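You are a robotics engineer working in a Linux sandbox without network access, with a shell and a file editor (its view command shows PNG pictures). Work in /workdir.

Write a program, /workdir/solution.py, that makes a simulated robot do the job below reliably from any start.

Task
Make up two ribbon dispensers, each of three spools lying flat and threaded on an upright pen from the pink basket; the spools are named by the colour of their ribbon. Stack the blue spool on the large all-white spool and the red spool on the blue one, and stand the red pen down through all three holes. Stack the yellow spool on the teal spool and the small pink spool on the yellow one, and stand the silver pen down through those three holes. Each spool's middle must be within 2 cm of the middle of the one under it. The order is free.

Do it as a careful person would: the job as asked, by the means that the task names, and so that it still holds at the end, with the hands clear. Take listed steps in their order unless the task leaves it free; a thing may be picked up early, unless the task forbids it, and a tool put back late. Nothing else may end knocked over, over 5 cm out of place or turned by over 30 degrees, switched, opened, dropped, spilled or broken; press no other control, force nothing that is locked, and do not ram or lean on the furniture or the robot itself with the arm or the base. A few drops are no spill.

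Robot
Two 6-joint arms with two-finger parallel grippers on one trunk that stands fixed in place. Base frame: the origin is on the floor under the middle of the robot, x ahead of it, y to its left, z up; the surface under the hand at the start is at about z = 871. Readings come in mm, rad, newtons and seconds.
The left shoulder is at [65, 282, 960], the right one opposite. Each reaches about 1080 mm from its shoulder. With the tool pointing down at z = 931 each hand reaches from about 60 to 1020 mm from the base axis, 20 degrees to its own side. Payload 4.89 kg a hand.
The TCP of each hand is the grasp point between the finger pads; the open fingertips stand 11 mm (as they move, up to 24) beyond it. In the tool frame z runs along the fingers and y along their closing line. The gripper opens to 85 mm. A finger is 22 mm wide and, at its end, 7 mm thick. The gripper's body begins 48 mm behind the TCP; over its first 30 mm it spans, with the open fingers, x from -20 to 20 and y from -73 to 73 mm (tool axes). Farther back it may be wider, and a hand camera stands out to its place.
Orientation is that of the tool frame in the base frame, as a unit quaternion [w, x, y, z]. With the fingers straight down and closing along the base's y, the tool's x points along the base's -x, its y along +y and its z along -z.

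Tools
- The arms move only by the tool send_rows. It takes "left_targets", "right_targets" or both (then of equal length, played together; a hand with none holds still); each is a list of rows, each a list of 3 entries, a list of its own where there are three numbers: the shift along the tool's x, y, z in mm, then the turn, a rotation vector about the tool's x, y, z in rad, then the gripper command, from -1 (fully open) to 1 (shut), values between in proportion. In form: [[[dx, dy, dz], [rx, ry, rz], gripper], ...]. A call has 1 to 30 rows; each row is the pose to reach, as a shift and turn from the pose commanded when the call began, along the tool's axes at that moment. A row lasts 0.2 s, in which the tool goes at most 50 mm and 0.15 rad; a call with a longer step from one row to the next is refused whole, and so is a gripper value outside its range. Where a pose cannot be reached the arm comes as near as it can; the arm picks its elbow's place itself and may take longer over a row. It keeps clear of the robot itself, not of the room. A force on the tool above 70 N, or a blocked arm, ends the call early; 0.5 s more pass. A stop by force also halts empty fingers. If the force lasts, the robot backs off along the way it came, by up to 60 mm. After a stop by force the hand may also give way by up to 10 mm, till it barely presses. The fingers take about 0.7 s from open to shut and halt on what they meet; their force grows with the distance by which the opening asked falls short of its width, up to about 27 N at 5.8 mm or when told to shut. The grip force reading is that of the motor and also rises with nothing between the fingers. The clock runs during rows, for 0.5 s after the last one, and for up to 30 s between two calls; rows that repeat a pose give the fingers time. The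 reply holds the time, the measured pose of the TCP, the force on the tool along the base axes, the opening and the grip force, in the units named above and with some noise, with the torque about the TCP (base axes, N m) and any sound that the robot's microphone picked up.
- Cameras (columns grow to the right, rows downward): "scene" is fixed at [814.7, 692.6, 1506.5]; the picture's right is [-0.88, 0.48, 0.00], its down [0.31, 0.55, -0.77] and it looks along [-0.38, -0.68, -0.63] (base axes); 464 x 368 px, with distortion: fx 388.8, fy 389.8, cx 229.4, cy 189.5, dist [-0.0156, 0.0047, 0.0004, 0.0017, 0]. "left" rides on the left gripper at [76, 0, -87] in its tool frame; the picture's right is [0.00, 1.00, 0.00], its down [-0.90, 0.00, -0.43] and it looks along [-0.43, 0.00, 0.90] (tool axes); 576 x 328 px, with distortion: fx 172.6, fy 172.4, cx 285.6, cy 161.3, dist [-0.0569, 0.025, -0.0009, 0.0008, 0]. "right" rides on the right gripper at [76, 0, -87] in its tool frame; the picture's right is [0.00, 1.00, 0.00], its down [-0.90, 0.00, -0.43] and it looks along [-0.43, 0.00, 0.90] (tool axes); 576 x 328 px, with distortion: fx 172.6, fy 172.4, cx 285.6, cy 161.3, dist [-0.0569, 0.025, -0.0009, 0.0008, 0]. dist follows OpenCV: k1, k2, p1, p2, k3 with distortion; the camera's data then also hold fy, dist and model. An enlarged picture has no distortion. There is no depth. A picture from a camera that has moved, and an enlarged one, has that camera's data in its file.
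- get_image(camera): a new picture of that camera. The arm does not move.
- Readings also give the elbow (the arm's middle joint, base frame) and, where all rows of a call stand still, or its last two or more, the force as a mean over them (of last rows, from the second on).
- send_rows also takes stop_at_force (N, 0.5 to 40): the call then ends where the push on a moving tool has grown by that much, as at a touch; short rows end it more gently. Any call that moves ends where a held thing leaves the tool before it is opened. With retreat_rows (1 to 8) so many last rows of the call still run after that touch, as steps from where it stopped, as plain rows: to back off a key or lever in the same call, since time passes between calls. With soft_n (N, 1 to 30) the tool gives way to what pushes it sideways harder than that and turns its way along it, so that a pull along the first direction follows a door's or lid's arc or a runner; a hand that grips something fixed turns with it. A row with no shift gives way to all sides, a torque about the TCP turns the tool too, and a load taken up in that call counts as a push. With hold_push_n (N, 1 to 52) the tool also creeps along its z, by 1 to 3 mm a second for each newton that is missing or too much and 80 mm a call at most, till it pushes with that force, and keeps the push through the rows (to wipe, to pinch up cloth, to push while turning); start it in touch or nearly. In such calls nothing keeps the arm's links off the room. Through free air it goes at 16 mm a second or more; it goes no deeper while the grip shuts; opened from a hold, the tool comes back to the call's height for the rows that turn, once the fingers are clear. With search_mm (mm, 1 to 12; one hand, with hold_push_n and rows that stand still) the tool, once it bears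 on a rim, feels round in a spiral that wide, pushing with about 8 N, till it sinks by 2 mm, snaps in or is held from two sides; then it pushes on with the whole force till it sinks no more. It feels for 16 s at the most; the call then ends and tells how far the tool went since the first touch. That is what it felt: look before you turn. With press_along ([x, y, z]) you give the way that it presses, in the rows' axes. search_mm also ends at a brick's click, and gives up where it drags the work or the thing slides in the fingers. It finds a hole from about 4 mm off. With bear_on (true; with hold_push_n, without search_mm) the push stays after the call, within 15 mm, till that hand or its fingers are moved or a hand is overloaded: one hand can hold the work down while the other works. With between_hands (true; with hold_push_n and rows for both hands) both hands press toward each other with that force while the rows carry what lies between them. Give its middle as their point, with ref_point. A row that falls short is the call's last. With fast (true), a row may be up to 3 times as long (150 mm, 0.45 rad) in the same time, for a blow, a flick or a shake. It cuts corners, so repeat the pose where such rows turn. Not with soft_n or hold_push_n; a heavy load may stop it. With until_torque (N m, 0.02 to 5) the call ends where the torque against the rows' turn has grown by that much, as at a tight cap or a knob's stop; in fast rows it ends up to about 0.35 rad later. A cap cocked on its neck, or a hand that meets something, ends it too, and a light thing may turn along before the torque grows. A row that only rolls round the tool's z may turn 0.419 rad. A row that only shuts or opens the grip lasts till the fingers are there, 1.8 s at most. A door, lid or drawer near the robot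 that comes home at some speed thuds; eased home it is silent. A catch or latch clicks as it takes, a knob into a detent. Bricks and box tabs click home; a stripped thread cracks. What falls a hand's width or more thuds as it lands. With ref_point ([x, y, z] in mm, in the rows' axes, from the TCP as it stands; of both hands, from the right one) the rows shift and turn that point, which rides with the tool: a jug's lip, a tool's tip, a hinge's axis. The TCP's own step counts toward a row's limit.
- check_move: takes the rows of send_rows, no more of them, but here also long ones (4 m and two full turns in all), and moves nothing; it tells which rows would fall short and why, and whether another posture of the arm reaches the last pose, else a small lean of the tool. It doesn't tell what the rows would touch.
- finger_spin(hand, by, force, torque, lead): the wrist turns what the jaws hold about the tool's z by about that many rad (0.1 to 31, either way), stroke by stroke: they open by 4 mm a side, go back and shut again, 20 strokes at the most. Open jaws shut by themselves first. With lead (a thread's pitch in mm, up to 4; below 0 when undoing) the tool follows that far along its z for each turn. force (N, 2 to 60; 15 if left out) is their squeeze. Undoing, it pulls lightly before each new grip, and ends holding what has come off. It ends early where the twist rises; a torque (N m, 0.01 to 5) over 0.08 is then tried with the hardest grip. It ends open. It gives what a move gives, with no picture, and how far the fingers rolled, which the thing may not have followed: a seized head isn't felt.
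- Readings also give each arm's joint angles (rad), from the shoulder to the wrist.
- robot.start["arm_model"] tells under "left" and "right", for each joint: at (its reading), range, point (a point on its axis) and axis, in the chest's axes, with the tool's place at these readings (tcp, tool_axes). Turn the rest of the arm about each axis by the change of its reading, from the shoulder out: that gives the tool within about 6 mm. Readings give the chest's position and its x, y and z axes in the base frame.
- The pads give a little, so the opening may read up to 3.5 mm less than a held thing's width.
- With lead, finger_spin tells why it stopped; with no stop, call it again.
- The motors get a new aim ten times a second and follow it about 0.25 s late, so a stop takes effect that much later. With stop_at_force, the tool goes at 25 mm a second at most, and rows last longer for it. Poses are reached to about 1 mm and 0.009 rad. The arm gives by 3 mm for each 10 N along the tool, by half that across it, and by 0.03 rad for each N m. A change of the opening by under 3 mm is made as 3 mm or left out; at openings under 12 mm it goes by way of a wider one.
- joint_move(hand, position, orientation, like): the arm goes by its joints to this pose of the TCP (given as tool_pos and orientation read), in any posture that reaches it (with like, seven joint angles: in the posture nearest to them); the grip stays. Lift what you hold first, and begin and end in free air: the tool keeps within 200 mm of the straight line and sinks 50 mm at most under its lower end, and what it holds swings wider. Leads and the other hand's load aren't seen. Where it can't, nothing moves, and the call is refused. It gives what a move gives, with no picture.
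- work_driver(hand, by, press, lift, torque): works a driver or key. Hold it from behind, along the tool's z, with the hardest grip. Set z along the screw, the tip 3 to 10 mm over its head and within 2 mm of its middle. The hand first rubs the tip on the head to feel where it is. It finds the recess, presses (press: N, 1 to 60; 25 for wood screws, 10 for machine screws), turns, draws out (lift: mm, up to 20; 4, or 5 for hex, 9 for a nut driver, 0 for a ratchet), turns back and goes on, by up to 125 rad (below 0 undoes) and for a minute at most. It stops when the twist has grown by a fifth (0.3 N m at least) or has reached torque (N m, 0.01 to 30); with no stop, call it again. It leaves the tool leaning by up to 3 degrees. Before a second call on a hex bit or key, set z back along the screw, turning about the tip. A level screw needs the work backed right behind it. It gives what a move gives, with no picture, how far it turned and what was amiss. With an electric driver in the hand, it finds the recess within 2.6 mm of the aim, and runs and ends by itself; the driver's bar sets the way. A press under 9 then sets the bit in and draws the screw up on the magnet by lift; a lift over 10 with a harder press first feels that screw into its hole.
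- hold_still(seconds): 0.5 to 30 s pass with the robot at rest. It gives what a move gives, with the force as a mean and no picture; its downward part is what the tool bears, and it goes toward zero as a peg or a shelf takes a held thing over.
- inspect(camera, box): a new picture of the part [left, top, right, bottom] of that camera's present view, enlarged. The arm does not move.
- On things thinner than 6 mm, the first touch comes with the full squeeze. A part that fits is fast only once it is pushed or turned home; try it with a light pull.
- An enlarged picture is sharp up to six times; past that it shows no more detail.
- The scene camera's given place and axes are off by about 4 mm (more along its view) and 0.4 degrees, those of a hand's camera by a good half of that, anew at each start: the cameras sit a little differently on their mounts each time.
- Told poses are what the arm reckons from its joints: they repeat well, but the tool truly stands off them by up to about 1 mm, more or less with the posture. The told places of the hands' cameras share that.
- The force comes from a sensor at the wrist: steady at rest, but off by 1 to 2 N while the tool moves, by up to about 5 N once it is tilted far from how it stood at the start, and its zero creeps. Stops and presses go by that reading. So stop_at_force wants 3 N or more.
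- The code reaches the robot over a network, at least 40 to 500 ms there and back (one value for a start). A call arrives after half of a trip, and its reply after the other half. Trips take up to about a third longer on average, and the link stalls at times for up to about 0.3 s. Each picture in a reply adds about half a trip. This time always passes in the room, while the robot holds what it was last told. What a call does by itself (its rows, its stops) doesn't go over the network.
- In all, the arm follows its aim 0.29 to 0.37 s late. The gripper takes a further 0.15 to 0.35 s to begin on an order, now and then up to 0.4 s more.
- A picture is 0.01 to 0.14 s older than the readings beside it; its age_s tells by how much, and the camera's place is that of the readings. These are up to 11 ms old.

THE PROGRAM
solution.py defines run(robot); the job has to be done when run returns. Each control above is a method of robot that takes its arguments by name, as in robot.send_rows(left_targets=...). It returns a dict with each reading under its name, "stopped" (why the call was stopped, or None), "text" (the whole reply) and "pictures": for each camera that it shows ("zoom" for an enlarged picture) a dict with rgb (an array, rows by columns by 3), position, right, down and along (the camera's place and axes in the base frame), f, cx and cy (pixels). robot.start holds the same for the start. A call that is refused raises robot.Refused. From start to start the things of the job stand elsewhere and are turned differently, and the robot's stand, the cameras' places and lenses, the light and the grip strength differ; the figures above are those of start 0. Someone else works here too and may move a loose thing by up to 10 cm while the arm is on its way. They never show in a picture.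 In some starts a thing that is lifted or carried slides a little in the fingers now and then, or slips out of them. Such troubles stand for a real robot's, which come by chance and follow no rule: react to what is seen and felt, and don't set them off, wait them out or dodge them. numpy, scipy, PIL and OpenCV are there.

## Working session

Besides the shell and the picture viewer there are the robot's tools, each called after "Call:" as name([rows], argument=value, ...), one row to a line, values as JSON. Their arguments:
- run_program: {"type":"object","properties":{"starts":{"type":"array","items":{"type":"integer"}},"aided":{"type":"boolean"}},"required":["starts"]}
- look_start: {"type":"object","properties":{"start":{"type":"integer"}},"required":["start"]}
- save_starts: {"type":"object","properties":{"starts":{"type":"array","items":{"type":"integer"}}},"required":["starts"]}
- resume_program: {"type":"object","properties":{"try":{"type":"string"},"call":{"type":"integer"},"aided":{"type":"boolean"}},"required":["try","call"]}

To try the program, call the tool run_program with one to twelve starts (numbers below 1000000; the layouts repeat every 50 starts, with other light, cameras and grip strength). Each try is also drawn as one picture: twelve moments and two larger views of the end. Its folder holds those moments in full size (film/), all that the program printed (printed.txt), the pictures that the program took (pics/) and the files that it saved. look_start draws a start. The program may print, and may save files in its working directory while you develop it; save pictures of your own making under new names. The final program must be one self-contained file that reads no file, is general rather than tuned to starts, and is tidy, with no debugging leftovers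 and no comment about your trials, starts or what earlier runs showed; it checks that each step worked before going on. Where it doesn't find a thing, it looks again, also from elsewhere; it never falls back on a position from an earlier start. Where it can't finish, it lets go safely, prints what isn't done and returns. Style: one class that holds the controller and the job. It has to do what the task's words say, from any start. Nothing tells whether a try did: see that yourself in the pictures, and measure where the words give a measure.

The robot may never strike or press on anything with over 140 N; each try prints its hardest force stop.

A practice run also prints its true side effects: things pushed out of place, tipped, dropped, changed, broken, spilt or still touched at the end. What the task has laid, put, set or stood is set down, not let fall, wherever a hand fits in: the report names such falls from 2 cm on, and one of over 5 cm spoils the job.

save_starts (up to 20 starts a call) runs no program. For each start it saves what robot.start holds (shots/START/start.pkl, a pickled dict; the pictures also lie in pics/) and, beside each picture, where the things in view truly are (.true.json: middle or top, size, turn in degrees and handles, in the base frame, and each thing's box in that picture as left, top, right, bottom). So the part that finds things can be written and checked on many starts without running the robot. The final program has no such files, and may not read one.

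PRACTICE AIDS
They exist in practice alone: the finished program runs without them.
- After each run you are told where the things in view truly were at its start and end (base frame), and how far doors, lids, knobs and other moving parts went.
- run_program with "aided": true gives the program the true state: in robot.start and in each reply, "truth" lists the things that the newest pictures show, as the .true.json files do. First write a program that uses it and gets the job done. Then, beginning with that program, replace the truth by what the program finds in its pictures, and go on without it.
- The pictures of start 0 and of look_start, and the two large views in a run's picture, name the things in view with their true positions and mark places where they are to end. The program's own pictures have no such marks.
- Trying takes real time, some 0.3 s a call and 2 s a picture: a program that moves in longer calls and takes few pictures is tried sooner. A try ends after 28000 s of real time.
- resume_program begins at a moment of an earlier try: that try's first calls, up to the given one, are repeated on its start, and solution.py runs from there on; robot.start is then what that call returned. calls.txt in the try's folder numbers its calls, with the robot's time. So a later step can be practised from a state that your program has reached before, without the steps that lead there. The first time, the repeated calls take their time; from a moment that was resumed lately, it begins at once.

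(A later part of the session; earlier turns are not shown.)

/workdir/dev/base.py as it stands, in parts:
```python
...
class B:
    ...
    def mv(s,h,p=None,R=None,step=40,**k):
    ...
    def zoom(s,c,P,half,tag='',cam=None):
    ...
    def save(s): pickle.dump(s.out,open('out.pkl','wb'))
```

View /workdir/tmp/a.png

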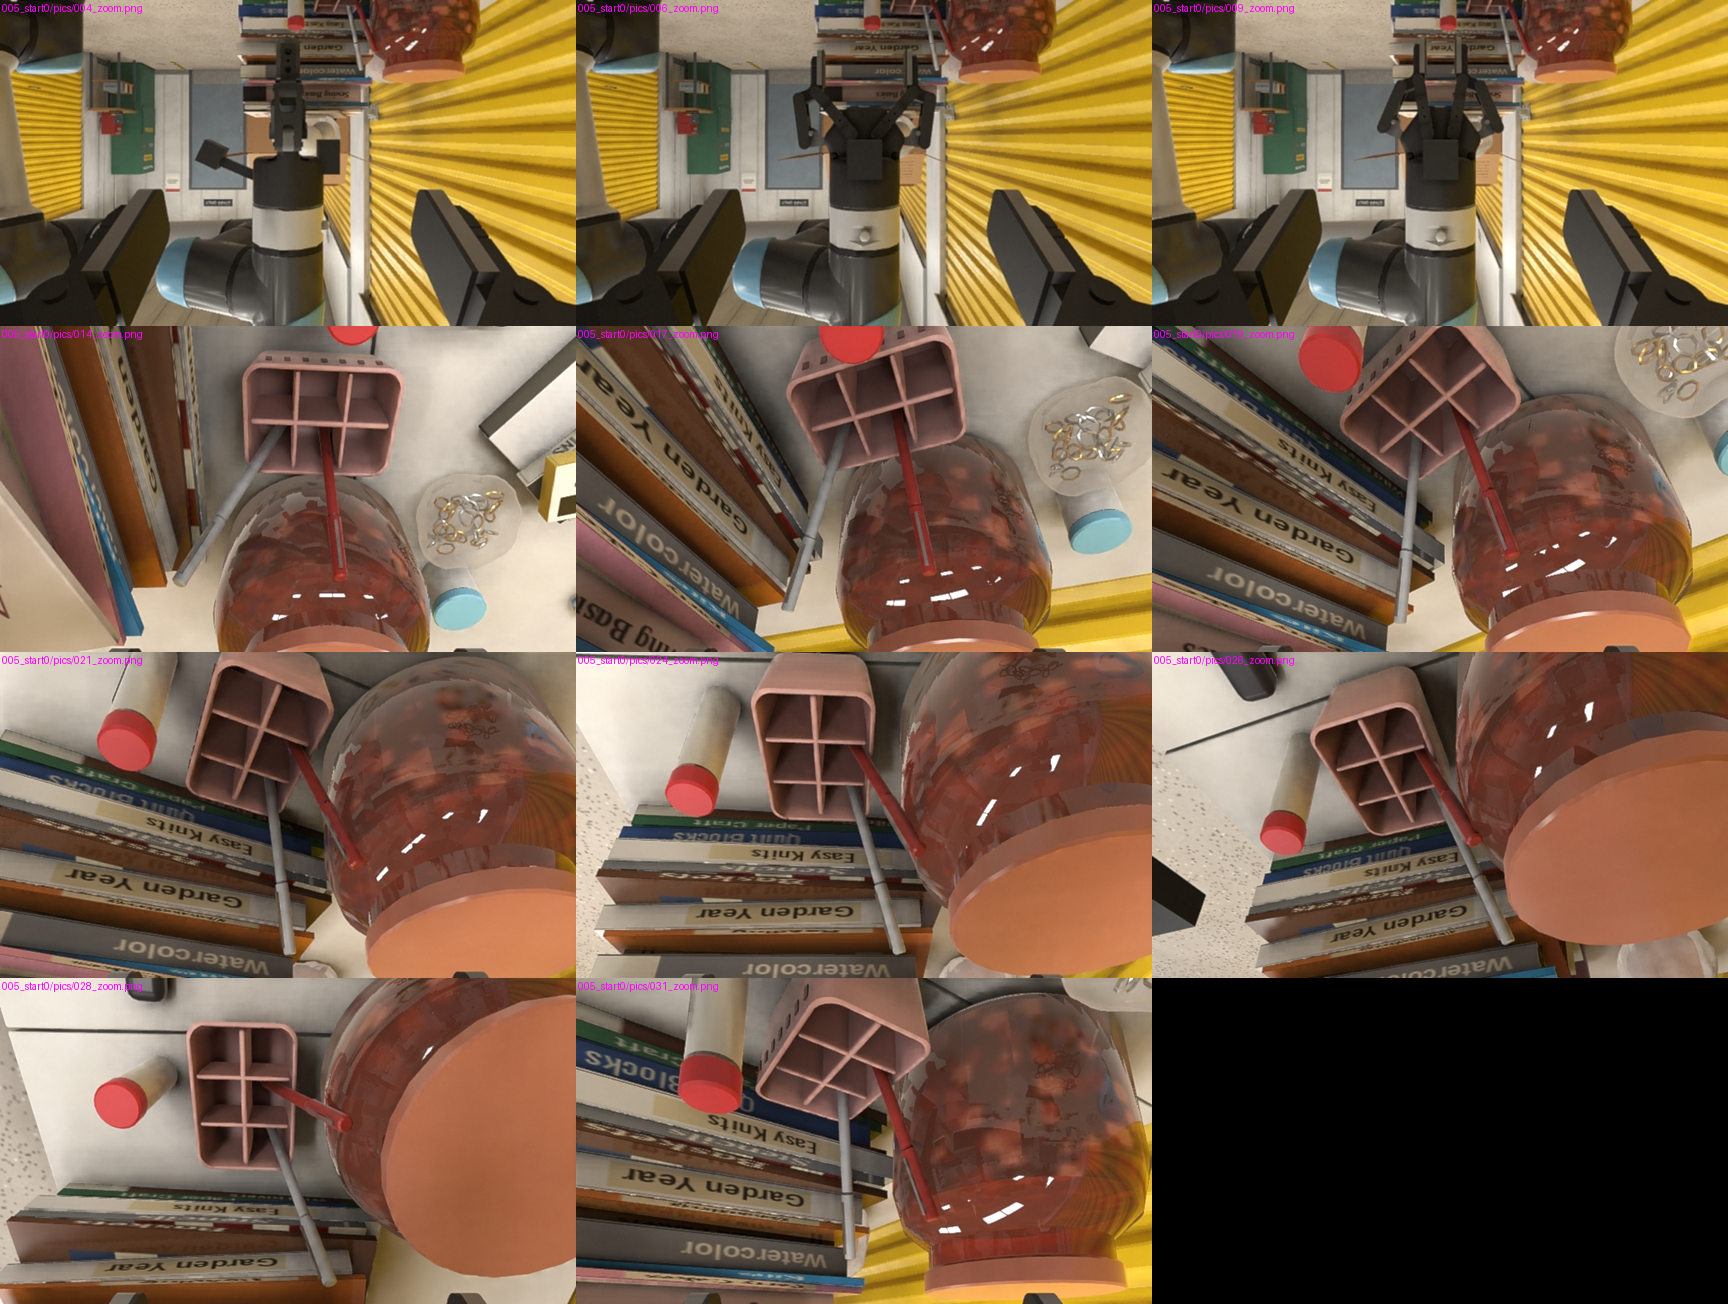

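View /workdir/tmp/b.png

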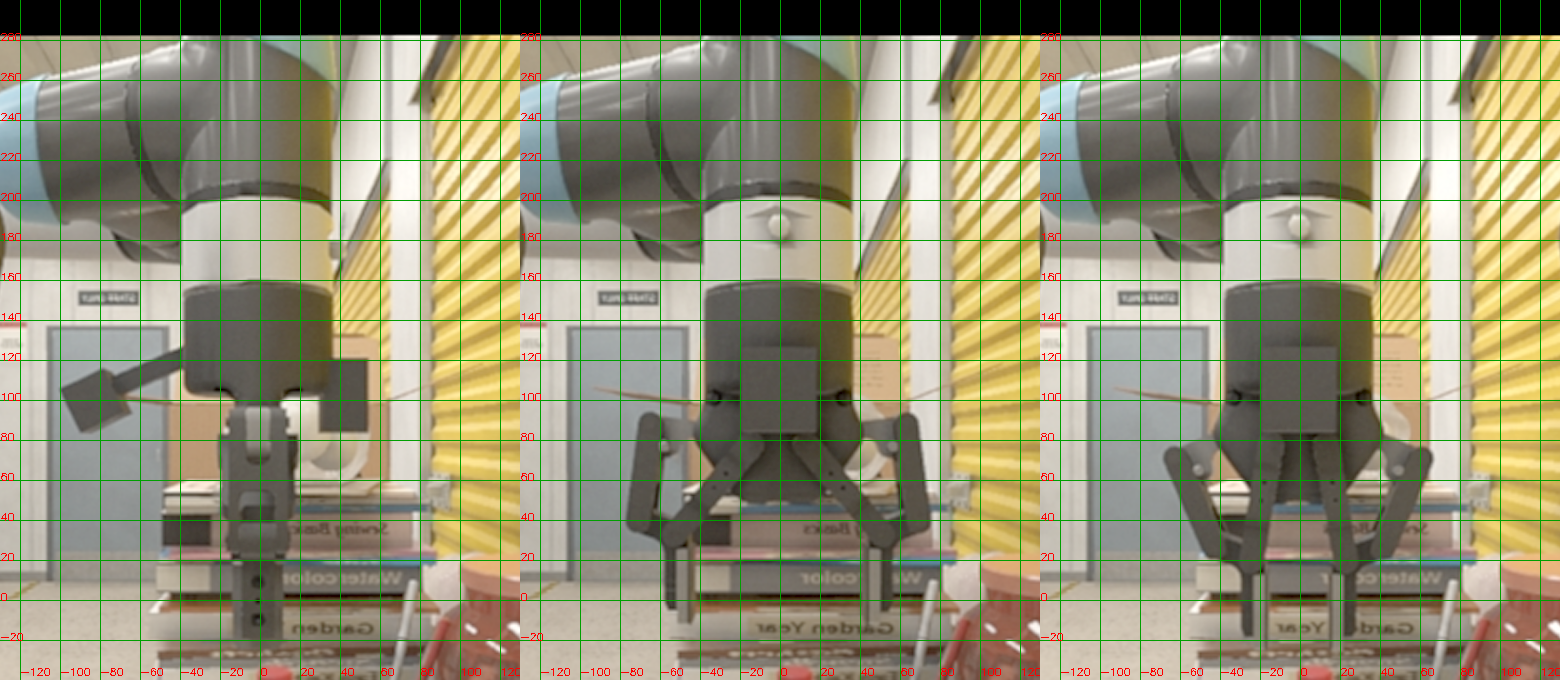

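```bash
cd /workdir; cat > tmp/g2.py <<'E'
import pickle,numpy as np,cv2
np.set_printoptions(precision=1,suppress=True)
out=pickle.load(open('runs/005_start0/out.pkl','rb'))
V=[r['pictures']['zoom'] for t,c,s,r in out[3:]]
org=[(0,326),(576,326),(1152,326),(0,652),(576,652),(1152,652),(0,978),(576,978)]
def tri(obs):
    M=np.zeros((3,3));b=np.zeros(3);rays=[]
    for i,(u,v) in obs.items():
        p=V[i];u-=org[i][0];v-=org[i][1]
        d=p['along']+p['right']*(u-p['cx'])/p['f']+p['down']*(v-p['cy'])/p['f'];d/=np.linalg.norm(d)
        Q=np.eye(3)-np.outer(d,d);M+=Q;b+=Q@p['position'];rays.append((Q,p['position']))
    x=np.linalg.solve(M,b);return x,np.array([np.linalg.norm(Q@(x-o)) for Q,o in rays])
rt,e=tri({0:(341,574),1:(929,570),2:(1512,553),3:(356,861),4:(918,850),6:(345,1124)});print(rt,e)
st,e=tri({0:(180,581),1:(788,607),2:(1400,621),3:(290,951),4:(899,950),6:(329,1282)});print(st,e)
for t,c,L in((rt,[682,-282,947],150),(st,[681,-346,952],170)):
    d=t-c;print(np.linalg.norm(d),d/np.linalg.norm(d)*100,np.degrees(np.arctan2(d[1],d[0])),np.degrees(np.arccos(d[2]/np.linalg.norm(d))))
print('glue',tri({2:(1329,363),3:(126,748),4:(691,795),6:(118,1103)}))
print('cross',tri({0:(297,423),1:(860,409),2:(1416,416),3:(247,765),4:(819,785),6:(245,1126)}))
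print('book corner',tri({0:(165,585),1:(783,612),2:(1413,615),3:(312,935),4:(922,935)}))
# slices
ims=[]
for z in (929,1050):
  for i in (0,4,6):
    p=V[i]; A=np.array([p['right'],p['down'],p['along']])
    ys,xs=np.meshgrid(np.arange(-460,-180,.5),np.arange(560,860,.5))
    P=np.stack([xs,ys,z+0*xs],-1); q=(P-p['position'])@A.T
    u=(p['cx']+p['f']*q[...,0]/q[...,2]).astype('f4'); v=(p['cy']+p['f']*q[...,1]/q[...,2]).astype('f4')
    im=cv2.remap(p['rgb'],u,v,cv2.INTER_CUBIC)
    for y in range(-460,-180,20): cv2.line(im,((y+460)*2,0),((y+460)*2,600),(0,160,0),1); cv2.putText(im,str(y),((y+460)*2,595),0,.33,(255,255,0))
    for x in range(560,860,20): cv2.line(im,(0,(x-560)*2),(560,(x-560)*2),(0,160,0),1); cv2.putText(im,str(x),(0,(x-560)*2),0,.35,(255,255,0))
    ims.append(im)
cv2.imwrite('tmp/b.png',np.vstack([np.hstack(ims[:3]),np.hstack(ims[3:])])[...,::-1])
E
python3 tmp/g2.py
```

```text
[ 709.9 -279.2 1013.4] [2.6 0.5 0.4 0.2 1.  2. ]
[ 705.6 -379.5 1024.1] [1.5 1.  0.7 0.6 0.2 1.4]
72.08283456849364 [38.7  3.9 92.1] 5.697870213539007 22.873757504438693
83.2142495666405 [ 29.5 -40.2  86.7] -53.7263858990095 29.911161485263328
glue (array([ 573.5, -280.4,  970.2]), array([0.5, 0.8, 0.7, 0.5]))
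cross (array([ 646.2, -306.1,  921.9]), array([0.4, 4.5, 5.7, 1.1, 5.2, 4.4]))
book corner (array([ 729.1, -395.6, 1003.5]), array([2.8, 7.4, 2.3, 5.7, 3.3]))
```

View /workdir/tmp/b.png

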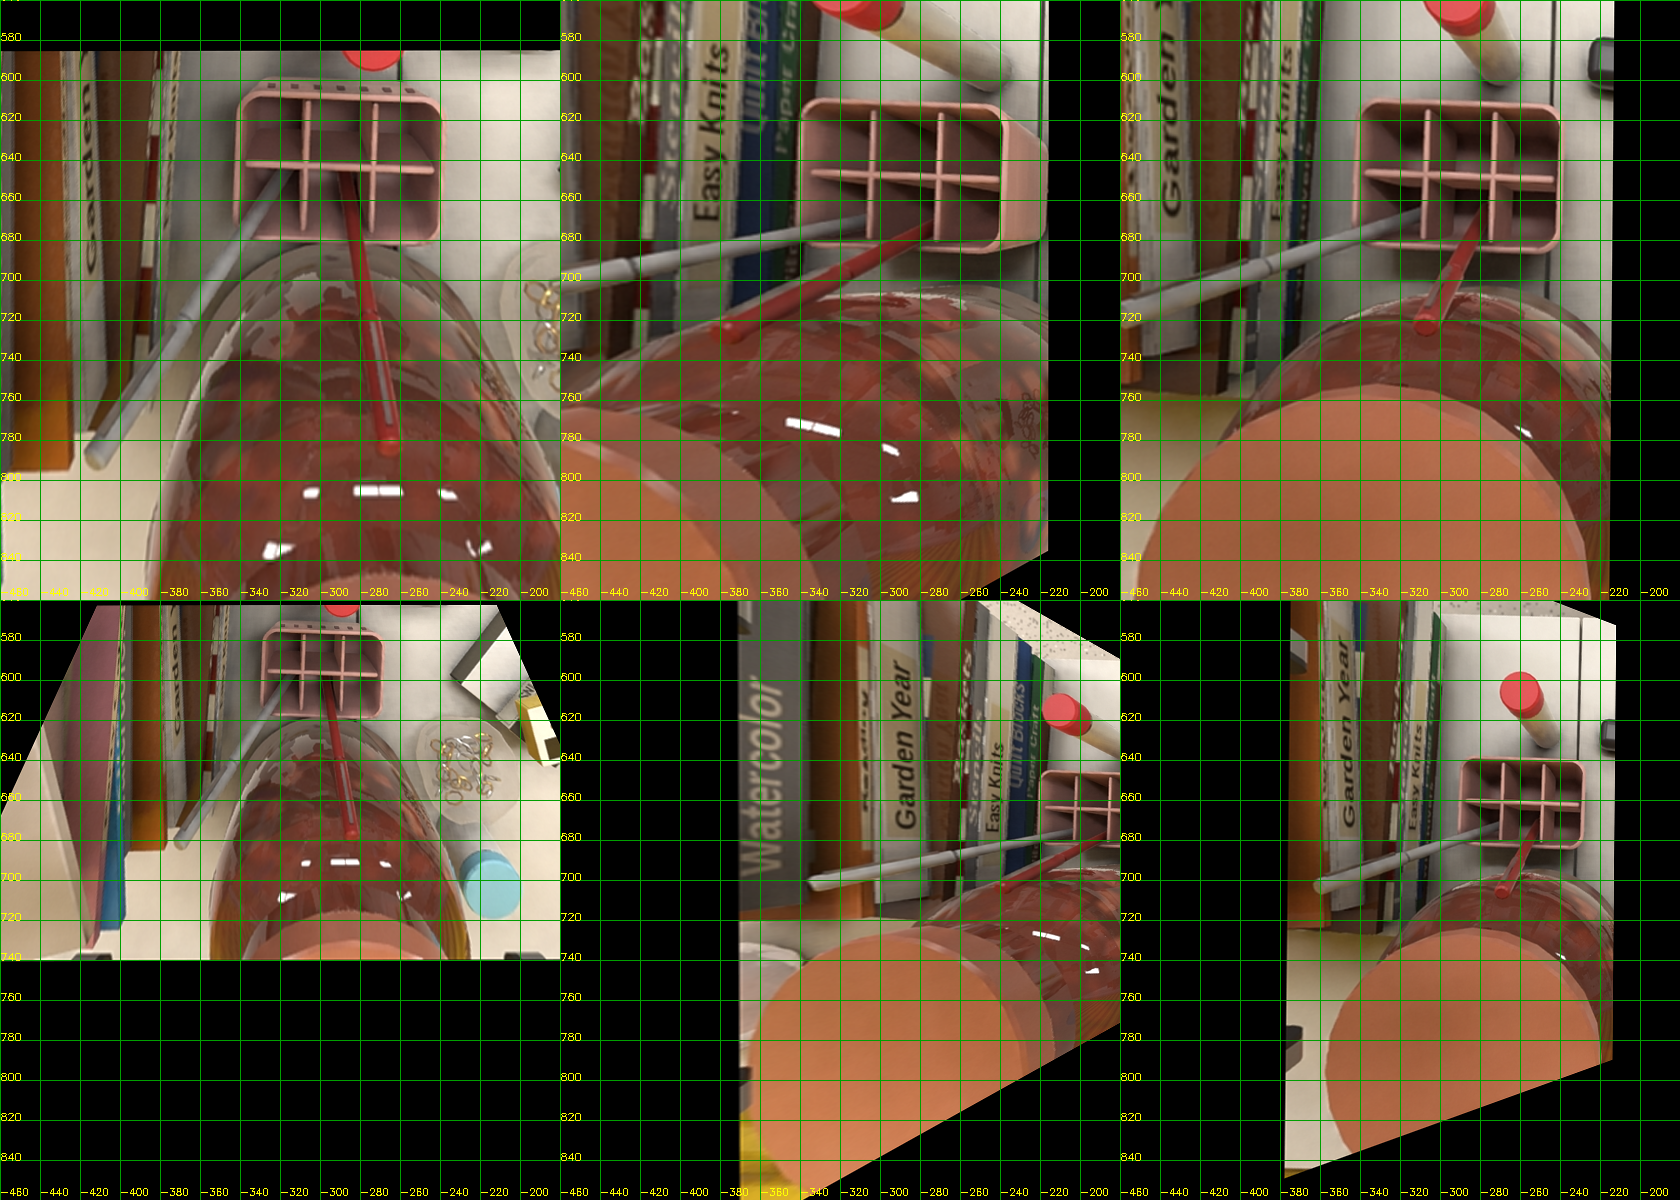

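```bash
cd /workdir; cat > dev/kin.py <<'E'
import pickle,numpy as np
from scipy.spatial.transform import Rotation as Rot
from scipy.optimize import least_squares
np.set_printoptions(precision=2,suppress=True,linewidth=200)
D=pickle.load(open('/workdir/shots/0/start.pkl','rb'))
def fk(h,q):
    m=D['arm_model'][h]; R=np.eye(3); t=np.array([0,0,960.]); pts=[]
    for i in range(7):
        if i==2: continue
        a=np.array(m['axis'][i]);a=a/np.linalg.norm(a); p=np.array(m['point'][i]); pts.append(R@p+t)
        Q=Rot.from_rotvec(a*(q[i]-m['at'][i])).as_matrix()
        t=R@(p-Q@p)+t; R=R@Q
    return R@np.array(m['tcp'])+t, R@np.array(m['tool_axes']).T, np.array(pts)
def ik(h,p,R,q0=None):
    q0=np.array(D['arm_model'][h]['at'] if q0 is None else q0)
    def f(q):
        a,b,_=fk(h,q); return np.r_[a-p,300*Rot.from_matrix(R.T@b).as_rotvec(),q[2]]
    s=least_squares(f,q0); return s.x,np.linalg.norm(s.fun)
def rz(a): return Rot.from_euler('z',a,degrees=True).as_matrix()
def ry(a): return Rot.from_euler('y',a,degrees=True).as_matrix()
def down(yaw=0,tilt=0): return rz(yaw)@ry(-tilt)@np.diag([-1,1,-1.])
if __name__=='__main__':
    for off in ([0,-50,0],[0,50,0],[100,-50,0],[100,50,0]):
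        for p,R in (([700,-280,1020],down(5,45)),([700,-368,1025],down(-54,35)),([700,-368,1025],down(-54,45))):
            q,e=ik('right',np.add(p,off),R); print(off,q,round(e,1),(fk('right',q)[2][2:]-off).round().tolist())
    for p in ([915,196,1130],[915,196,1020],[870,210,1130],[950,260,1130],[760,80,1020],[630,240,1000],[630,140,1100]):
        for tilt in (45,55,65,75):
            print(p,tilt,[(yaw,round(float(ik('right',np.array(p),down(yaw,tilt))[0][3]),2),int(ik('right',np.array(p),down(yaw,tilt))[1])) for yaw in (0,20,40,60,80)])
E
python3 dev/kin.py
```

```text
[0, -50, 0] [-0.13  0.21 -0.    2.07  3.05  1.42 -0.15] 0.0 [[147.0, -374.0, 1376.0], [442.0, -412.0, 1121.0], [459.0, -286.0, 1121.0], [600.0, -289.0, 1120.0]]
[0, -50, 0] [-0.04  0.28 -0.    1.78  2.47  2.04  0.81] 0.0 [[177.0, -367.0, 1369.0], [522.0, -379.0, 1184.0], [527.0, -252.0, 1184.0], [652.0, -302.0, 1141.0]]
[0, -50, 0] [ 0.01  0.31 -0.    1.85  2.69  2.19  0.78] 0.0 [[189.0, -361.0, 1365.0], [514.0, -358.0, 1146.0], [513.0, -231.0, 1146.0], [641.0, -287.0, 1125.0]]
[0, 50, 0] [ 0.09  0.26  0.    2.    3.05  1.57 -0.  ] 0.0 [[169.0, -454.0, 1370.0], [470.0, -428.0, 1120.0], [459.0, -301.0, 1120.0], [600.0, -289.0, 1120.0]]
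[0, 50, 0] [0.14 0.32 0.   1.7  2.34 2.1  1.  ] 0.0 [[193.0, -444.0, 1363.0], [542.0, -395.0, 1192.0], [524.0, -269.0, 1192.0], [652.0, -302.0, 1141.0]]
[0, 50, 0] [ 0.19  0.35 -0.    1.76  2.51  2.27  0.99] 0.0 [[203.0, -435.0, 1359.0], [533.0, -372.0, 1157.0], [509.0, -247.0, 1157.0], [641.0, -287.0, 1125.0]]
[100, -50, 0] [-0.1   0.41  0.    1.79  2.97  1.44 -0.14] 0.0 [[129.0, -381.0, 1350.0], [445.0, -414.0, 1121.0], [458.0, -287.0, 1121.0], [600.0, -289.0, 1120.0]]
[100, -50, 0] [-0.03  0.49  0.    1.47  2.37  2.04  0.81] 0.0 [[161.0, -369.0, 1335.0], [523.0, -380.0, 1184.0], [526.0, -253.0, 1184.0], [652.0, -302.0, 1141.0]]
[100, -50, 0] [0.01 0.51 0.   1.55 2.59 2.18 0.78] 0.0 [[168.0, -361.0, 1330.0], [514.0, -357.0, 1146.0], [513.0, -230.0, 1146.0], [641.0, -287.0, 1125.0]]
[100, 50, 0] [ 0.07  0.45  0.    1.72  2.96  1.56 -0.01] 0.0 [[145.0, -450.0, 1342.0], [468.0, -427.0, 1120.0], [459.0, -300.0, 1120.0], [600.0, -289.0, 1120.0]]
[100, 50, 0] [ 0.12  0.53 -0.    1.39  2.25  2.1   0.97] 0.0 [[174.0, -437.0, 1326.0], [540.0, -393.0, 1191.0], [524.0, -267.0, 1191.0], [652.0, -302.0, 1141.0]]
[100, 50, 0] [0.16 0.55 0.   1.45 2.43 2.25 0.95] 0.0 [[180.0, -427.0, 1321.0], [530.0, -370.0, 1155.0], [509.0, -244.0, 1155.0], [641.0, -287.0, 1125.0]]
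[915, 196, 1130] 45 [(0, -0.0, 51), (20, -0.0, 30), (40, -0.0, 24), (60, -0.0, 35), (80, -0.0, 59)]
[915, 196, 1130] 55 [(0, -0.0, 35), (20, -0.0, 9), (40, -0.0, 2), (60, -0.0, 14), (80, -0.0, 42)]
[915, 196, 1130] 65 [(0, -0.0, 25), (20, 0.23, 0), (40, 0.39, 0), (60, -0.0, 0), (80, -0.0, 32)]
[915, 196, 1130] 75 [(0, -0.0, 24), (20, 0.34, 0), (40, 0.47, 0), (60, 0.17, 0), (80, -0.0, 32)]
[915, 196, 1020] 45 [(0, -0.0, 28), (20, -0.0, 6), (40, -0.0, 0), (60, -0.0, 10), (80, -0.0, 35)]
[915, 196, 1020] 55 [(0, -0.0, 15), (20, 0.35, 0), (40, 0.46, 0), (60, 0.27, 0), (80, -0.0, 21)]
[915, 196, 1020] 65 [(0, -0.0, 10), (20, 0.47, 0), (40, 0.57, 0), (60, 0.41, 0), (80, -0.0, 15)]
[915, 196, 1020] 75 [(0, -0.0, 14), (20, 0.47, 0), (40, 0.58, 0), (60, 0.37, 0), (80, -0.0, 20)]
[870, 210, 1130] 45 [(0, -0.0, 32), (20, -0.0, 9), (40, -0.0, 1), (60, -0.0, 10), (80, -0.0, 34)]
[870, 210, 1130] 55 [(0, -0.0, 15), (20, 0.37, 0), (40, 0.49, 0), (60, 0.36, 0), (80, -0.0, 16)]
[870, 210, 1130] 65 [(0, -0.0, 5), (20, 0.54, 0), (40, 0.65, 0), (60, 0.54, 0), (80, -0.0, 3)]
[870, 210, 1130] 75 [(0, -0.0, 4), (20, 0.6, 0), (40, 0.7, 0), (60, 0.58, 0), (80, -0.0, 3)]
[950, 260, 1130] 45 [(0, -0.0, 109), (20, -0.0, 88), (40, -0.0, 81), (60, -0.0, 89), (80, -0.0, 111)]
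[950, 260, 1130] 55 [(0, -0.0, 95), (20, -0.0, 70), (40, -0.0, 61), (60, -0.0, 71), (80, -0.0, 97)]
[950, 260, 1130] 65 [(0, -0.0, 87), (20, -0.0, 58), (40, -0.0, 48), (60, -0.0, 60), (80, -0.0, 89)]
[950, 260, 1130] 75 [(0, -0.0, 86), (20, -0.0, 54), (40, -0.0, 43), (60, -0.0, 57), (80, -0.0, 89)]
[760, 80, 1020] 45 [(0, 1.26, 0), (20, 1.37, 0), (40, 1.4, 0), (60, 1.35, 0), (80, 1.21, 0)]
[760, 80, 1020] 55 [(0, 1.33, 0), (20, 1.45, 0), (40, 1.49, 0), (60, 1.44, 0), (80, 1.3, 0)]
[760, 80, 1020] 65 [(0, 1.36, 0), (20, 1.5, 0), (40, 1.54, 0), (60, 1.48, 0), (80, 1.35, 0)]
[760, 80, 1020] 75 [(0, 1.34, 0), (20, 1.5, 0), (40, 1.54, 0), (60, 1.47, 0), (80, 1.34, 0)]
[630, 240, 1000] 45 [(0, 1.11, 0), (20, 1.28, 0), (40, 1.36, 0), (60, 1.36, 0), (80, 1.29, 0)]
[630, 240, 1000] 55 [(0, 1.17, 0), (20, 1.35, 0), (40, 1.44, 0), (60, 1.45, 0), (80, 1.37, 0)]
[630, 240, 1000] 65 [(0, 1.19, 0), (20, 1.38, 0), (40, 1.48, 0), (60, 1.49, 0), (80, 1.41, 0)]
[630, 240, 1000] 75 [(0, 1.14, 0), (20, 1.36, 0), (40, 1.49, 0), (60, 1.49, 0), (80, 1.39, 0)]
[630, 140, 1100] 45 [(0, 1.32, 0), (20, 1.45, 0), (40, 1.51, 0), (60, 1.5, 0), (80, 1.4, 0)]
[630, 140, 1100] 55 [(0, 1.41, 0), (20, 1.55, 0), (40, 1.62, 0), (60, 1.6, 0), (80, 1.51, 0)]
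[630, 140, 1100] 65 [(0, 1.45, 0), (20, 1.61, 0), (40, 1.69, 0), (60, 1.67, 0), (80, 1.58, 0)]
[630, 140, 1100] 75 [(0, 1.45, 0), (20, 1.63, 0), (40, 1.72, 0), (60, 1.7, 0), (80, 1.59, 0)]
```

```bash
cd /workdir; cat > dev/e3.py <<'E'
def run(robot):
    b=B(robot); L='left'; R='right'
    b.mv(L,[560,380,1150],down(0))
    def view(o,az,el,C,half):
        Rm=down(az,64.5-el); p=np.array(o)-Rm@[75.7,0,-86.7]
        print(p)
        b.mv(R,p,Rm); b.zoom(R,C,half,f'pen')
    b.mv(R,[600,-150,1150],down(-45,30))
    view([700,-40,1020],-90,12,[710,-285,985],80)
    view([650,-40,1150],-90,12,[600,-450,1100],170)
    view([480,-40,1150],-90,12,[600,-450,1100],170)
    b.mv(R,[560,-200,1250],down(-45,20))
    b.mv(R,[600,-380,1380],down(0)); b.zoom(R,[600,-450,1150],170)
    b.mv(R,[560,-200,1250],down(0))
    b.save()
E
cat dev/base.py dev/e3.py > solution.py
```

```text
(no output)
```

Call:
run_program(starts=[0], aided=true)

```text
start 0: the program ran to its end; ended at 18 s after 12 calls; force stops 0; side effects: none; picture: runs/006_start0/film.png
truly, at the start (base frame, mm): ribbon spool middle [760.0, 290.0, 881.0], turned -90.0 degrees; ribbon spool middle [653.0, 199.0, 896.0], turned -153.0 degrees; ribbon spool middle [511.0, 305.0, 878.0], turned -136.0 degrees; ribbon spool middle [659.0, 320.0, 881.0], turned 121.0 degrees; ribbon spool middle [757.0, 180.0, 894.0], turned 88.0 degrees; ribbon spool middle [502.0, 127.0, 883.0], turned 163.0 degrees; pen middle [681.0, -346.0, 952.0], turned -98.0 degrees; pen middle [682.0, -282.0, 947.0], turned -91.0 degrees; glue stick cap middle [572.0, -280.0, 967.0], turned -90.0 degrees; glue stick middle [572.0, -280.0, 915.0], turned -90.0 degrees; pattern packet middle [610.0, -492.0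, 1111.0], turned -76.0 degrees; bag of foam balls middle [600.0, -513.0, 1162.0], turned -90.0 degrees; lipstick case middle [578.0, -193.0, 882.0], turned -96.0 degrees; button jar lid middle [788.0, -285.0, 1050.0], turned -90.0 degrees; magazine middle [591.0, -517.0, 1105.0], turned -88.0 degrees; magazine middle [591.0, -519.0, 1099.0], turned -94.0 degrees
truly, at the end (base frame, mm): ribbon spool middle [760.0, 290.0, 881.0], turned -90.0 degrees; ribbon spool middle [653.0, 199.0, 896.0], turned -153.0 degrees; ribbon spool middle [511.0, 305.0, 878.0], turned -136.0 degrees; ribbon spool middle [659.0, 320.0, 881.0], turned 121.0 degrees; ribbon spool middle [757.0, 180.0, 894.0], turned 88.0 degrees; ribbon spool middle [502.0, 127.0, 883.0], turned 163.0 degrees; pen middle [681.0, -346.0, 952.0], turned -98.0 degrees; pen middle [682.0, -282.0, 947.0], turned -91.0 degrees; glue stick cap middle [572.0, -280.0, 967.0], turned -90.0 degrees; button jar lid middle [788.0, -285.0, 1050.0], turned -90.0 degrees; pattern packet middle [610.0, -492.0, 1111.0], turned -76.0 degrees; bag of foam balls middle [600.0, -513.0, 1162.0], turned -90.0 degrees; glue stick middle [572.0, -280.0, 915.0], turned -90.0 degrees; magazine middle [591.0, -517.0, 1105.0], turned -88.0 degrees; magazine middle [591.0, -519.0, 1099.0], turned -94.0 degrees; magazine middle [591.0, -527.0, 1091.0], turned -94.0 degrees
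1.5 left [559.9, 379.9, 1150.5] [0.001, -0.001, 1.0, 0.0] F [0.3, -0.1, 0.5] T [0.03, 0.04, 0.0] w 85.2 0.0 None []
3.9 right [599.7, -150.0, 1150.5] [0.24, 0.371, 0.892, -0.099] F [0.1, 1.1, -1.4] T [-0.16, -0.07, -0.14] w 85.2 0.1 None []
[ 700.   -154.87 1027.28]
6.3 right [700.1, -154.8, 1026.7] [0.312, 0.635, 0.635, -0.312] F [0.8, 1.9, -0.9] T [-0.17, 0.03, -0.14] w 85.2 0.2 None []
[ 650.   -154.87 1157.28]
8.4 right [649.8, -154.3, 1157.3] [0.314, 0.633, 0.635, -0.313] F [1.1, 2.2, -0.9] T [-0.19, 0.08, -0.19] w 85.2 0.0 None []
[ 480.   -154.87 1157.28]
10.7 right [480.2, -154.9, 1157.8] [0.313, 0.633, 0.635, -0.313] F [1.5, 2.2, -0.7] T [-0.16, 0.07, -0.23] w 85.2 0.1 None []
13.3 right [560.0, -200.3, 1250.6] [0.16, 0.378, 0.909, -0.064] F [-0.1, 1.4, -1.2] T [-0.22, -0.04, -0.09] w 85.2 0.1 None []
15.7 right [600.5, -379.5, 1379.6] [-0.001, 0.0, 1.0, -0.001] F [0.0, -0.1, -0.4] T [0.0, -0.02, 0.01] w 85.2 0.1 None []
18.1 right [559.7, -199.9, 1250.0] [-0.001, 0.001, 1.0, -0.002] F [0.2, -0.3, 0.1] T [0.02, 0.02, 0.01] w 85.2 0.0 None []
```

```bash
cd /workdir; cat > tmp/g3.py <<'E'
import pickle,numpy as np,cv2
out=pickle.load(open('runs/006_start0/out.pkl','rb'))
V=[r['pictures']['zoom'] for t,c,s,r in out]
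def grid(p,fn,a0,b0,sc,n=640,st=20):
    A=np.array([p['right'],p['down'],p['along']])
    a,b=np.meshgrid(a0+np.arange(n)/sc,b0-np.arange(n)/sc)
    q=(np.stack(fn(a,b),-1)-p['position'])@A.T
    u=(p['cx']+p['f']*q[...,0]/q[...,2]).astype('f4'); v=(p['cy']+p['f']*q[...,1]/q[...,2]).astype('f4')
    im=cv2.remap(p['rgb'],u,v,cv2.INTER_CUBIC);im=(255*(im/255.)**.7).astype('u1')
    for k in range(0,int(n/sc),st):
        j=int(k*sc)
        cv2.line(im,(j,0),(j,n),(0,160,0),1); cv2.putText(im,str(a0+k),(j,n-5),0,.33,(0,0,255))
        cv2.line(im,(0,j),(n,j),(0,160,0),1); cv2.putText(im,str(b0-k),(0,j),0,.35,(0,0,255))
    return im
ims=[grid(V[0],lambda a,b:(a,-283+0*a,b),620,1070,4,st=10),grid(V[1],lambda a,b:(a,-410+0*a,b),420,1260,1.6),grid(V[2],lambda a,b:(a,-410+0*a,b),420,1260,1.6),grid(V[3],lambda a,b:(a,b,1150+0*a),420,-300,1.6)]
cv2.imwrite('tmp/b.png',np.vstack([np.hstack(ims[:2]),np.hstack(ims[2:])])[...,::-1])
E
python3 tmp/g3.py
```

```text
(no output)
```

View /workdir/tmp/b.png

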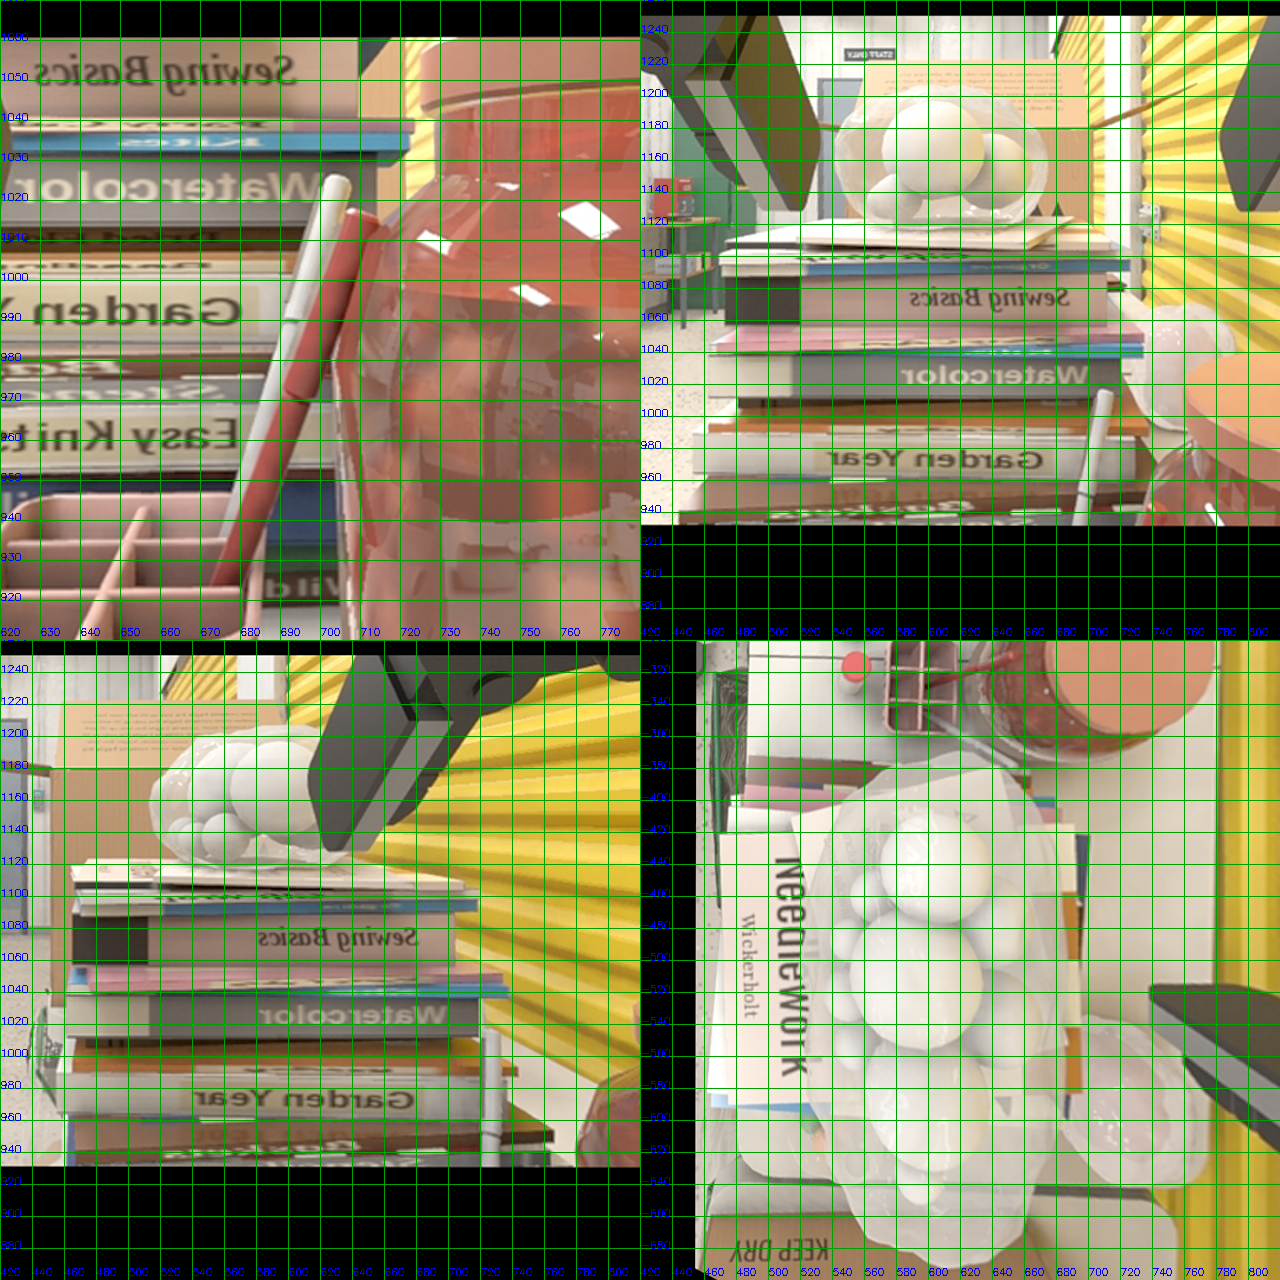

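```bash
cd /workdir; cat > dev/clear.py <<'E'
import sys; sys.path.insert(0,'/workdir/dev')
from kin import *
def ext(w): return 11+np.sqrt(57.15**2-(w/2-5.7)**2)-43.7
def boxpts(x0,x1,y0,y1,z0,z1,st=5):
    g=lambda a,b: np.linspace(a,b,max(2,int(abs(b-a)/st)+1))
    return np.stack(np.meshgrid(g(x0,x1),g(y0,y1),g(z0,z1)),-1).reshape(-1,3)
def gripper(w):
    e=ext(w);h=w/2;parts={'pad':[],'hand':[]}
    for s in(1,-1):
        parts['pad'].append(boxpts(-11,11,s*h,s*(h+7),e,e-38,3)); parts['pad'].append(boxpts(-9,9,s*(h+7),s*(h+14),e-6,e-38,3))
        a=np.array([h+33,e-43]);b=np.array([63+w*.11,-62-w*.33])
        for t in np.linspace(0,1,10):
            y,z=a+(b-a)*t; parts['hand'].append(boxpts(-19,19,0,s*y,z,z-2,8))
    parts['hand']+= [boxpts(-53,-30,-17,17,-84,-120,8),boxpts(65,100,-13,13,-84,-116,8),boxpts(-20,20,-45,45,-60,-102,8)]
    an=np.linspace(0,6.28,24)
    parts['hand'].append(np.array([[39*np.cos(a),39*np.sin(a),-z] for a in an for z in range(102,300,12)]))
    return {k:np.vstack(v) for k,v in parts.items()}
def sdbox(P,c,h):
    q=np.abs(P-c)-h; return np.linalg.norm(np.maximum(q,0),axis=1)+np.minimum(q.max(1),0)
def sdcyl(P,c,r,z1,z0=871):
    q=np.stack([np.linalg.norm(P[:,:2]-c,axis=1)-r,np.abs(P[:,2]-(z0+z1)/2)-(z1-z0)/2],1); return np.linalg.norm(np.maximum(q,0),axis=1)+np.minimum(q.max(1),0)
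prof=np.array([[84,871],[86,940],[87,980],[84,990],[80,1000],[77,1010],[72,1017],[63,1024],[61,1030],[61,1042],[66,1042.1],[66,1058]])
pp=np.vstack([np.linspace(prof[i],prof[i+1],12) for i in range(len(prof)-1)]+[np.linspace([66,1058],[0,1058],30)])
def sdjar(P):
    r=np.linalg.norm(P[:,:2]-[788,-285],axis=1); d=np.hypot(r[:,None]-pp[:,0],P[:,2:3]-pp[:,1]).min(1)
    return np.where((r<np.interp(P[:,2],prof[:,1],prof[:,0]))&(P[:,2]<1058),-d,d)
def sdbag(P):
    c=np.array([600,-513,1160]);h=np.array([75,138,51.]);k=(np.abs((P-c)/h)**2.6).sum(1)**(1/2.6)
    return (k-1)/k*np.linalg.norm(P-c,axis=1)*.85
OBS={'jar':sdjar,'bag':sdbag,'pile':lambda P:sdbox(P,np.array([593,-510,992]),np.array([138,112,121])),'glue':lambda P:sdcyl(P,[572,-280],15,975),
 'basket':lambda P:sdbox(P,np.array([645,-290,900]),np.array([38,53,29])),'tin':lambda P:sdcyl(P,[680,-80],60,937),'bottle':lambda P:sdcyl(P,[790,-160],65,940)}
def clearance(p,R,w,off,q0=None):
    q,e=ik('right',p+off,R,q0); J=fk('right',q)[2]-off
    G=gripper(w); out={}
    ax4=(J[4]-J[3]);ax4/=np.linalg.norm(ax4); ax5=(J[5]-J[4]);ax5/=np.linalg.norm(ax5)
    arm=np.vstack([np.linspace(J[2],J[3],20),np.linspace(J[3]-ax4*25,J[4],8),np.linspace(J[4]-ax5*25,J[5],8)])
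    for k,f in OBS.items():
        out['pad-'+k]=f(G['pad']@R.T+p).min(); out['hand-'+k]=f(G['hand']@R.T+p).min(); out['arm-'+k]=f(arm).min()-45
    return out,q,e
def frame(d,gam,phi,flip=False):
    # tool z makes the angle gam with the pen's downward axis; phi is the azimuth of approach
    h=np.array([np.cos(np.radians(phi)),np.sin(np.radians(phi)),0]); 
    ax=np.cross([0,0,1],d); Q=Rot.from_rotvec(ax/np.linalg.norm(ax)*np.arccos(d[2])).as_matrix()
    R=Q@down(phi,gam)
    return R@rz(180) if flip else R
def dirv(t,a): t,a=np.radians([t,a]); return np.array([np.sin(t)*np.cos(a),np.sin(t)*np.sin(a),np.cos(t)])
PENS={'red':(np.array([682,-282,947.]),dirv(20,3),150),'silver':(np.array([681,-346,952.]),dirv(28,-53.7),170)}
if __name__=='__main__':
  for name,depth,s,gams,phis in (('silver',16,22,(40,55,65,75,85),(-20,-30,-40,-50,-60)),('red',5,20,(15,20,25,35,55,65,75,85,95),(3,-5,-12,-20))):
    c,d,L=PENS[name]
    for gam in gams:
      for phi in phis:
        R=frame(d,gam,phi); g=np.radians(gam); w=18
        n=R[:,2]-d*(R[:,2]@d); n/=np.linalg.norm(n)
        top=c+d*L/2
        if name=='red':
            corner=top-d*s+n*depth; p=corner-R@[-11 if gam<90 else 11,0,ext(9)]
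        else: p=top-d*s-R[:,2]*(ext(9)-depth)
        res=[clearance(p,R,w,np.array(o)) for o in ([0,-50,0],[100,50,0],[0,50,0])]
        m={k:min(r[0][k] for r in res) for k in res[0][0]}
        print(name,gam,phi,[(k,round(v)) for k,v in sorted(m.items(),key=lambda x:x[1])[:4]])
E
python3 dev/clear.py
```

```text
silver 40 -20 [('arm-bag', -57), ('hand-pile', -46), ('hand-bag', -40), ('arm-pile', -9)]
silver 40 -30 [('arm-bag', -41), ('hand-pile', -38), ('hand-bag', -22), ('arm-pile', 0)]
silver 40 -40 [('hand-pile', -28), ('arm-bag', -26), ('hand-bag', -5), ('pad-pile', 4)]
silver 40 -50 [('arm-bag', -18), ('hand-pile', -17), ('pad-pile', 5), ('hand-jar', 6)]
silver 40 -60 [('arm-bag', -11), ('hand-pile', -5), ('hand-jar', -3), ('pad-pile', 7)]
silver 55 -20 [('hand-pile', -38), ('arm-bag', -35), ('hand-bag', -29), ('arm-pile', -11)]
silver 55 -30 [('hand-pile', -27), ('arm-bag', -21), ('hand-bag', -10), ('pad-pile', 3)]
silver 55 -40 [('arm-bag', -27), ('hand-pile', -14), ('pad-pile', 3), ('hand-bag', 7)]
silver 55 -50 [('arm-bag', -37), ('hand-pile', -3), ('pad-pile', 4), ('hand-jar', 6)]
silver 55 -60 [('arm-bag', -31), ('hand-jar', -4), ('hand-pile', 4), ('pad-pile', 5)]
silver 65 -20 [('arm-pile', -37), ('hand-pile', -32), ('arm-bag', -13), ('hand-bag', -12)]
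silver 65 -30 [('arm-pile', -23), ('hand-pile', -19), ('arm-bag', -3), ('pad-pile', 2)]
silver 65 -40 [('arm-bag', -16), ('arm-pile', -10), ('hand-pile', -5), ('pad-pile', 3)]
silver 65 -50 [('arm-bag', -37), ('hand-pile', 2), ('arm-pile', 3), ('pad-pile', 3)]
silver 65 -60 [('arm-bag', -48), ('hand-jar', -5), ('pad-pile', 4), ('hand-pile', 9)]
silver 75 -20 [('arm-pile', -33), ('hand-pile', -26), ('pad-pile', 2), ('arm-bag', 11)]
silver 75 -30 [('arm-pile', -57), ('hand-pile', -12), ('pad-pile', 2), ('pad-jar', 17)]
silver 75 -40 [('arm-pile', -51), ('hand-pile', -1), ('pad-pile', 2), ('arm-bag', 5)]
silver 75 -50 [('arm-pile', -29), ('arm-bag', -16), ('pad-pile', 3), ('hand-pile', 6)]
silver 75 -60 [('arm-bag', -34), ('hand-jar', -5), ('arm-pile', -4), ('pad-pile', 3)]
silver 85 -20 [('arm-pile', -34), ('hand-pile', -20), ('pad-pile', 2), ('hand-glue', 2)]
silver 85 -30 [('arm-pile', -58), ('hand-pile', -5), ('pad-pile', 2), ('hand-glue', 2)]
silver 85 -40 [('arm-pile', -50), ('pad-pile', 2), ('hand-glue', 3), ('hand-pile', 3)]
silver 85 -50 [('arm-pile', -24), ('pad-pile', 3), ('hand-jar', 7), ('hand-pile', 10)]
silver 85 -60 [('hand-jar', -4), ('arm-pile', -4), ('arm-bag', 3), ('pad-pile', 3)]
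red 15 3 [('pad-jar', 1), ('hand-jar', 3), ('arm-bag', 19), ('hand-pile', 51)]
red 15 -5 [('pad-jar', 1), ('hand-jar', 3), ('arm-bag', 22), ('hand-pile', 55)]
red 15 -12 [('pad-jar', 0), ('hand-jar', 3), ('arm-bag', 25), ('hand-pile', 57)]
red 15 -20 [('pad-jar', -2), ('hand-jar', 1), ('arm-bag', 29), ('arm-jar', 60)]
red 20 3 [('pad-jar', 1), ('hand-jar', 8), ('arm-bag', 10), ('hand-pile', 51)]
red 20 -5 [('pad-jar', 1), ('hand-jar', 9), ('arm-bag', 14), ('hand-pile', 56)]
red 20 -12 [('pad-jar', 0), ('hand-jar', 8), ('arm-bag', 17), ('hand-pile', 59)]
red 20 -20 [('pad-jar', -2), ('hand-jar', 6), ('arm-bag', 22), ('arm-jar', 63)]
red 25 3 [('arm-bag', 1), ('pad-jar', 1), ('hand-jar', 12), ('hand-pile', 50)]
red 25 -5 [('pad-jar', 1), ('arm-bag', 5), ('hand-jar', 13), ('hand-pile', 56)]
red 25 -12 [('pad-jar', 0), ('arm-bag', 9), ('hand-jar', 12), ('hand-pile', 61)]
red 25 -20 [('pad-jar', -2), ('hand-jar', 10), ('arm-bag', 15), ('pad-basket', 64)]
red 35 3 [('arm-bag', -16), ('pad-jar', 1), ('hand-jar', 20), ('hand-pile', 50)]
red 35 -5 [('arm-bag', -13), ('pad-jar', 1), ('hand-jar', 20), ('hand-pile', 57)]
red 35 -12 [('arm-bag', -9), ('pad-jar', 0), ('hand-jar', 20), ('pad-basket', 61)]
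red 35 -20 [('arm-bag', -3), ('pad-jar', -2), ('hand-jar', 18), ('pad-basket', 60)]
red 55 3 [('arm-pile', -6), ('pad-jar', 1), ('arm-bag', 3), ('hand-jar', 35)]
red 55 -5 [('arm-pile', -7), ('arm-bag', 1), ('pad-jar', 1), ('hand-jar', 35)]
red 55 -12 [('arm-pile', -6), ('pad-jar', 0), ('arm-bag', 0), ('hand-jar', 34)]
red 55 -20 [('pad-jar', -2), ('arm-bag', 1), ('arm-pile', 4), ('hand-jar', 31)]
red 65 3 [('arm-pile', -44), ('pad-jar', 1), ('hand-glue', 21), ('arm-bag', 30)]
red 65 -5 [('arm-pile', -51), ('pad-jar', 1), ('hand-glue', 21), ('arm-bag', 29)]
red 65 -12 [('arm-pile', -40), ('pad-jar', 0), ('hand-glue', 23), ('arm-bag', 29)]
red 65 -20 [('arm-pile', -11), ('pad-jar', -2), ('hand-glue', 30), ('arm-bag', 30)]
red 75 3 [('arm-pile', -29), ('hand-glue', 0), ('pad-jar', 1), ('hand-jar', 40)]
red 75 -5 [('arm-pile', -41), ('hand-glue', 0), ('pad-jar', 1), ('hand-jar', 41)]
red 75 -12 [('arm-pile', -35), ('pad-jar', 0), ('hand-glue', 3), ('hand-jar', 39)]
red 75 -20 [('arm-pile', -4), ('pad-jar', -2), ('hand-glue', 15), ('hand-jar', 36)]
red 85 3 [('arm-pile', -23), ('hand-glue', -9), ('pad-jar', 1), ('arm-glue', 35)]
red 85 -5 [('arm-pile', -36), ('hand-glue', -10), ('pad-jar', 1), ('arm-glue', 35)]
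red 85 -12 [('arm-pile', -31), ('hand-glue', -7), ('pad-jar', 0), ('arm-glue', 37)]
red 85 -20 [('pad-jar', -2), ('arm-pile', 3), ('hand-glue', 9), ('hand-basket', 37)]
red 95 3 [('arm-pile', -31), ('hand-glue', -12), ('pad-jar', 1), ('arm-glue', 26)]
red 95 -5 [('arm-pile', -45), ('hand-glue', -13), ('pad-jar', 1), ('arm-glue', 26)]
red 95 -12 [('arm-pile', -27), ('hand-glue', -8), ('pad-jar', 0), ('hand-basket', 26)]
red 95 -20 [('pad-jar', -2), ('hand-glue', 4), ('arm-pile', 8), ('hand-basket', 21)]
```

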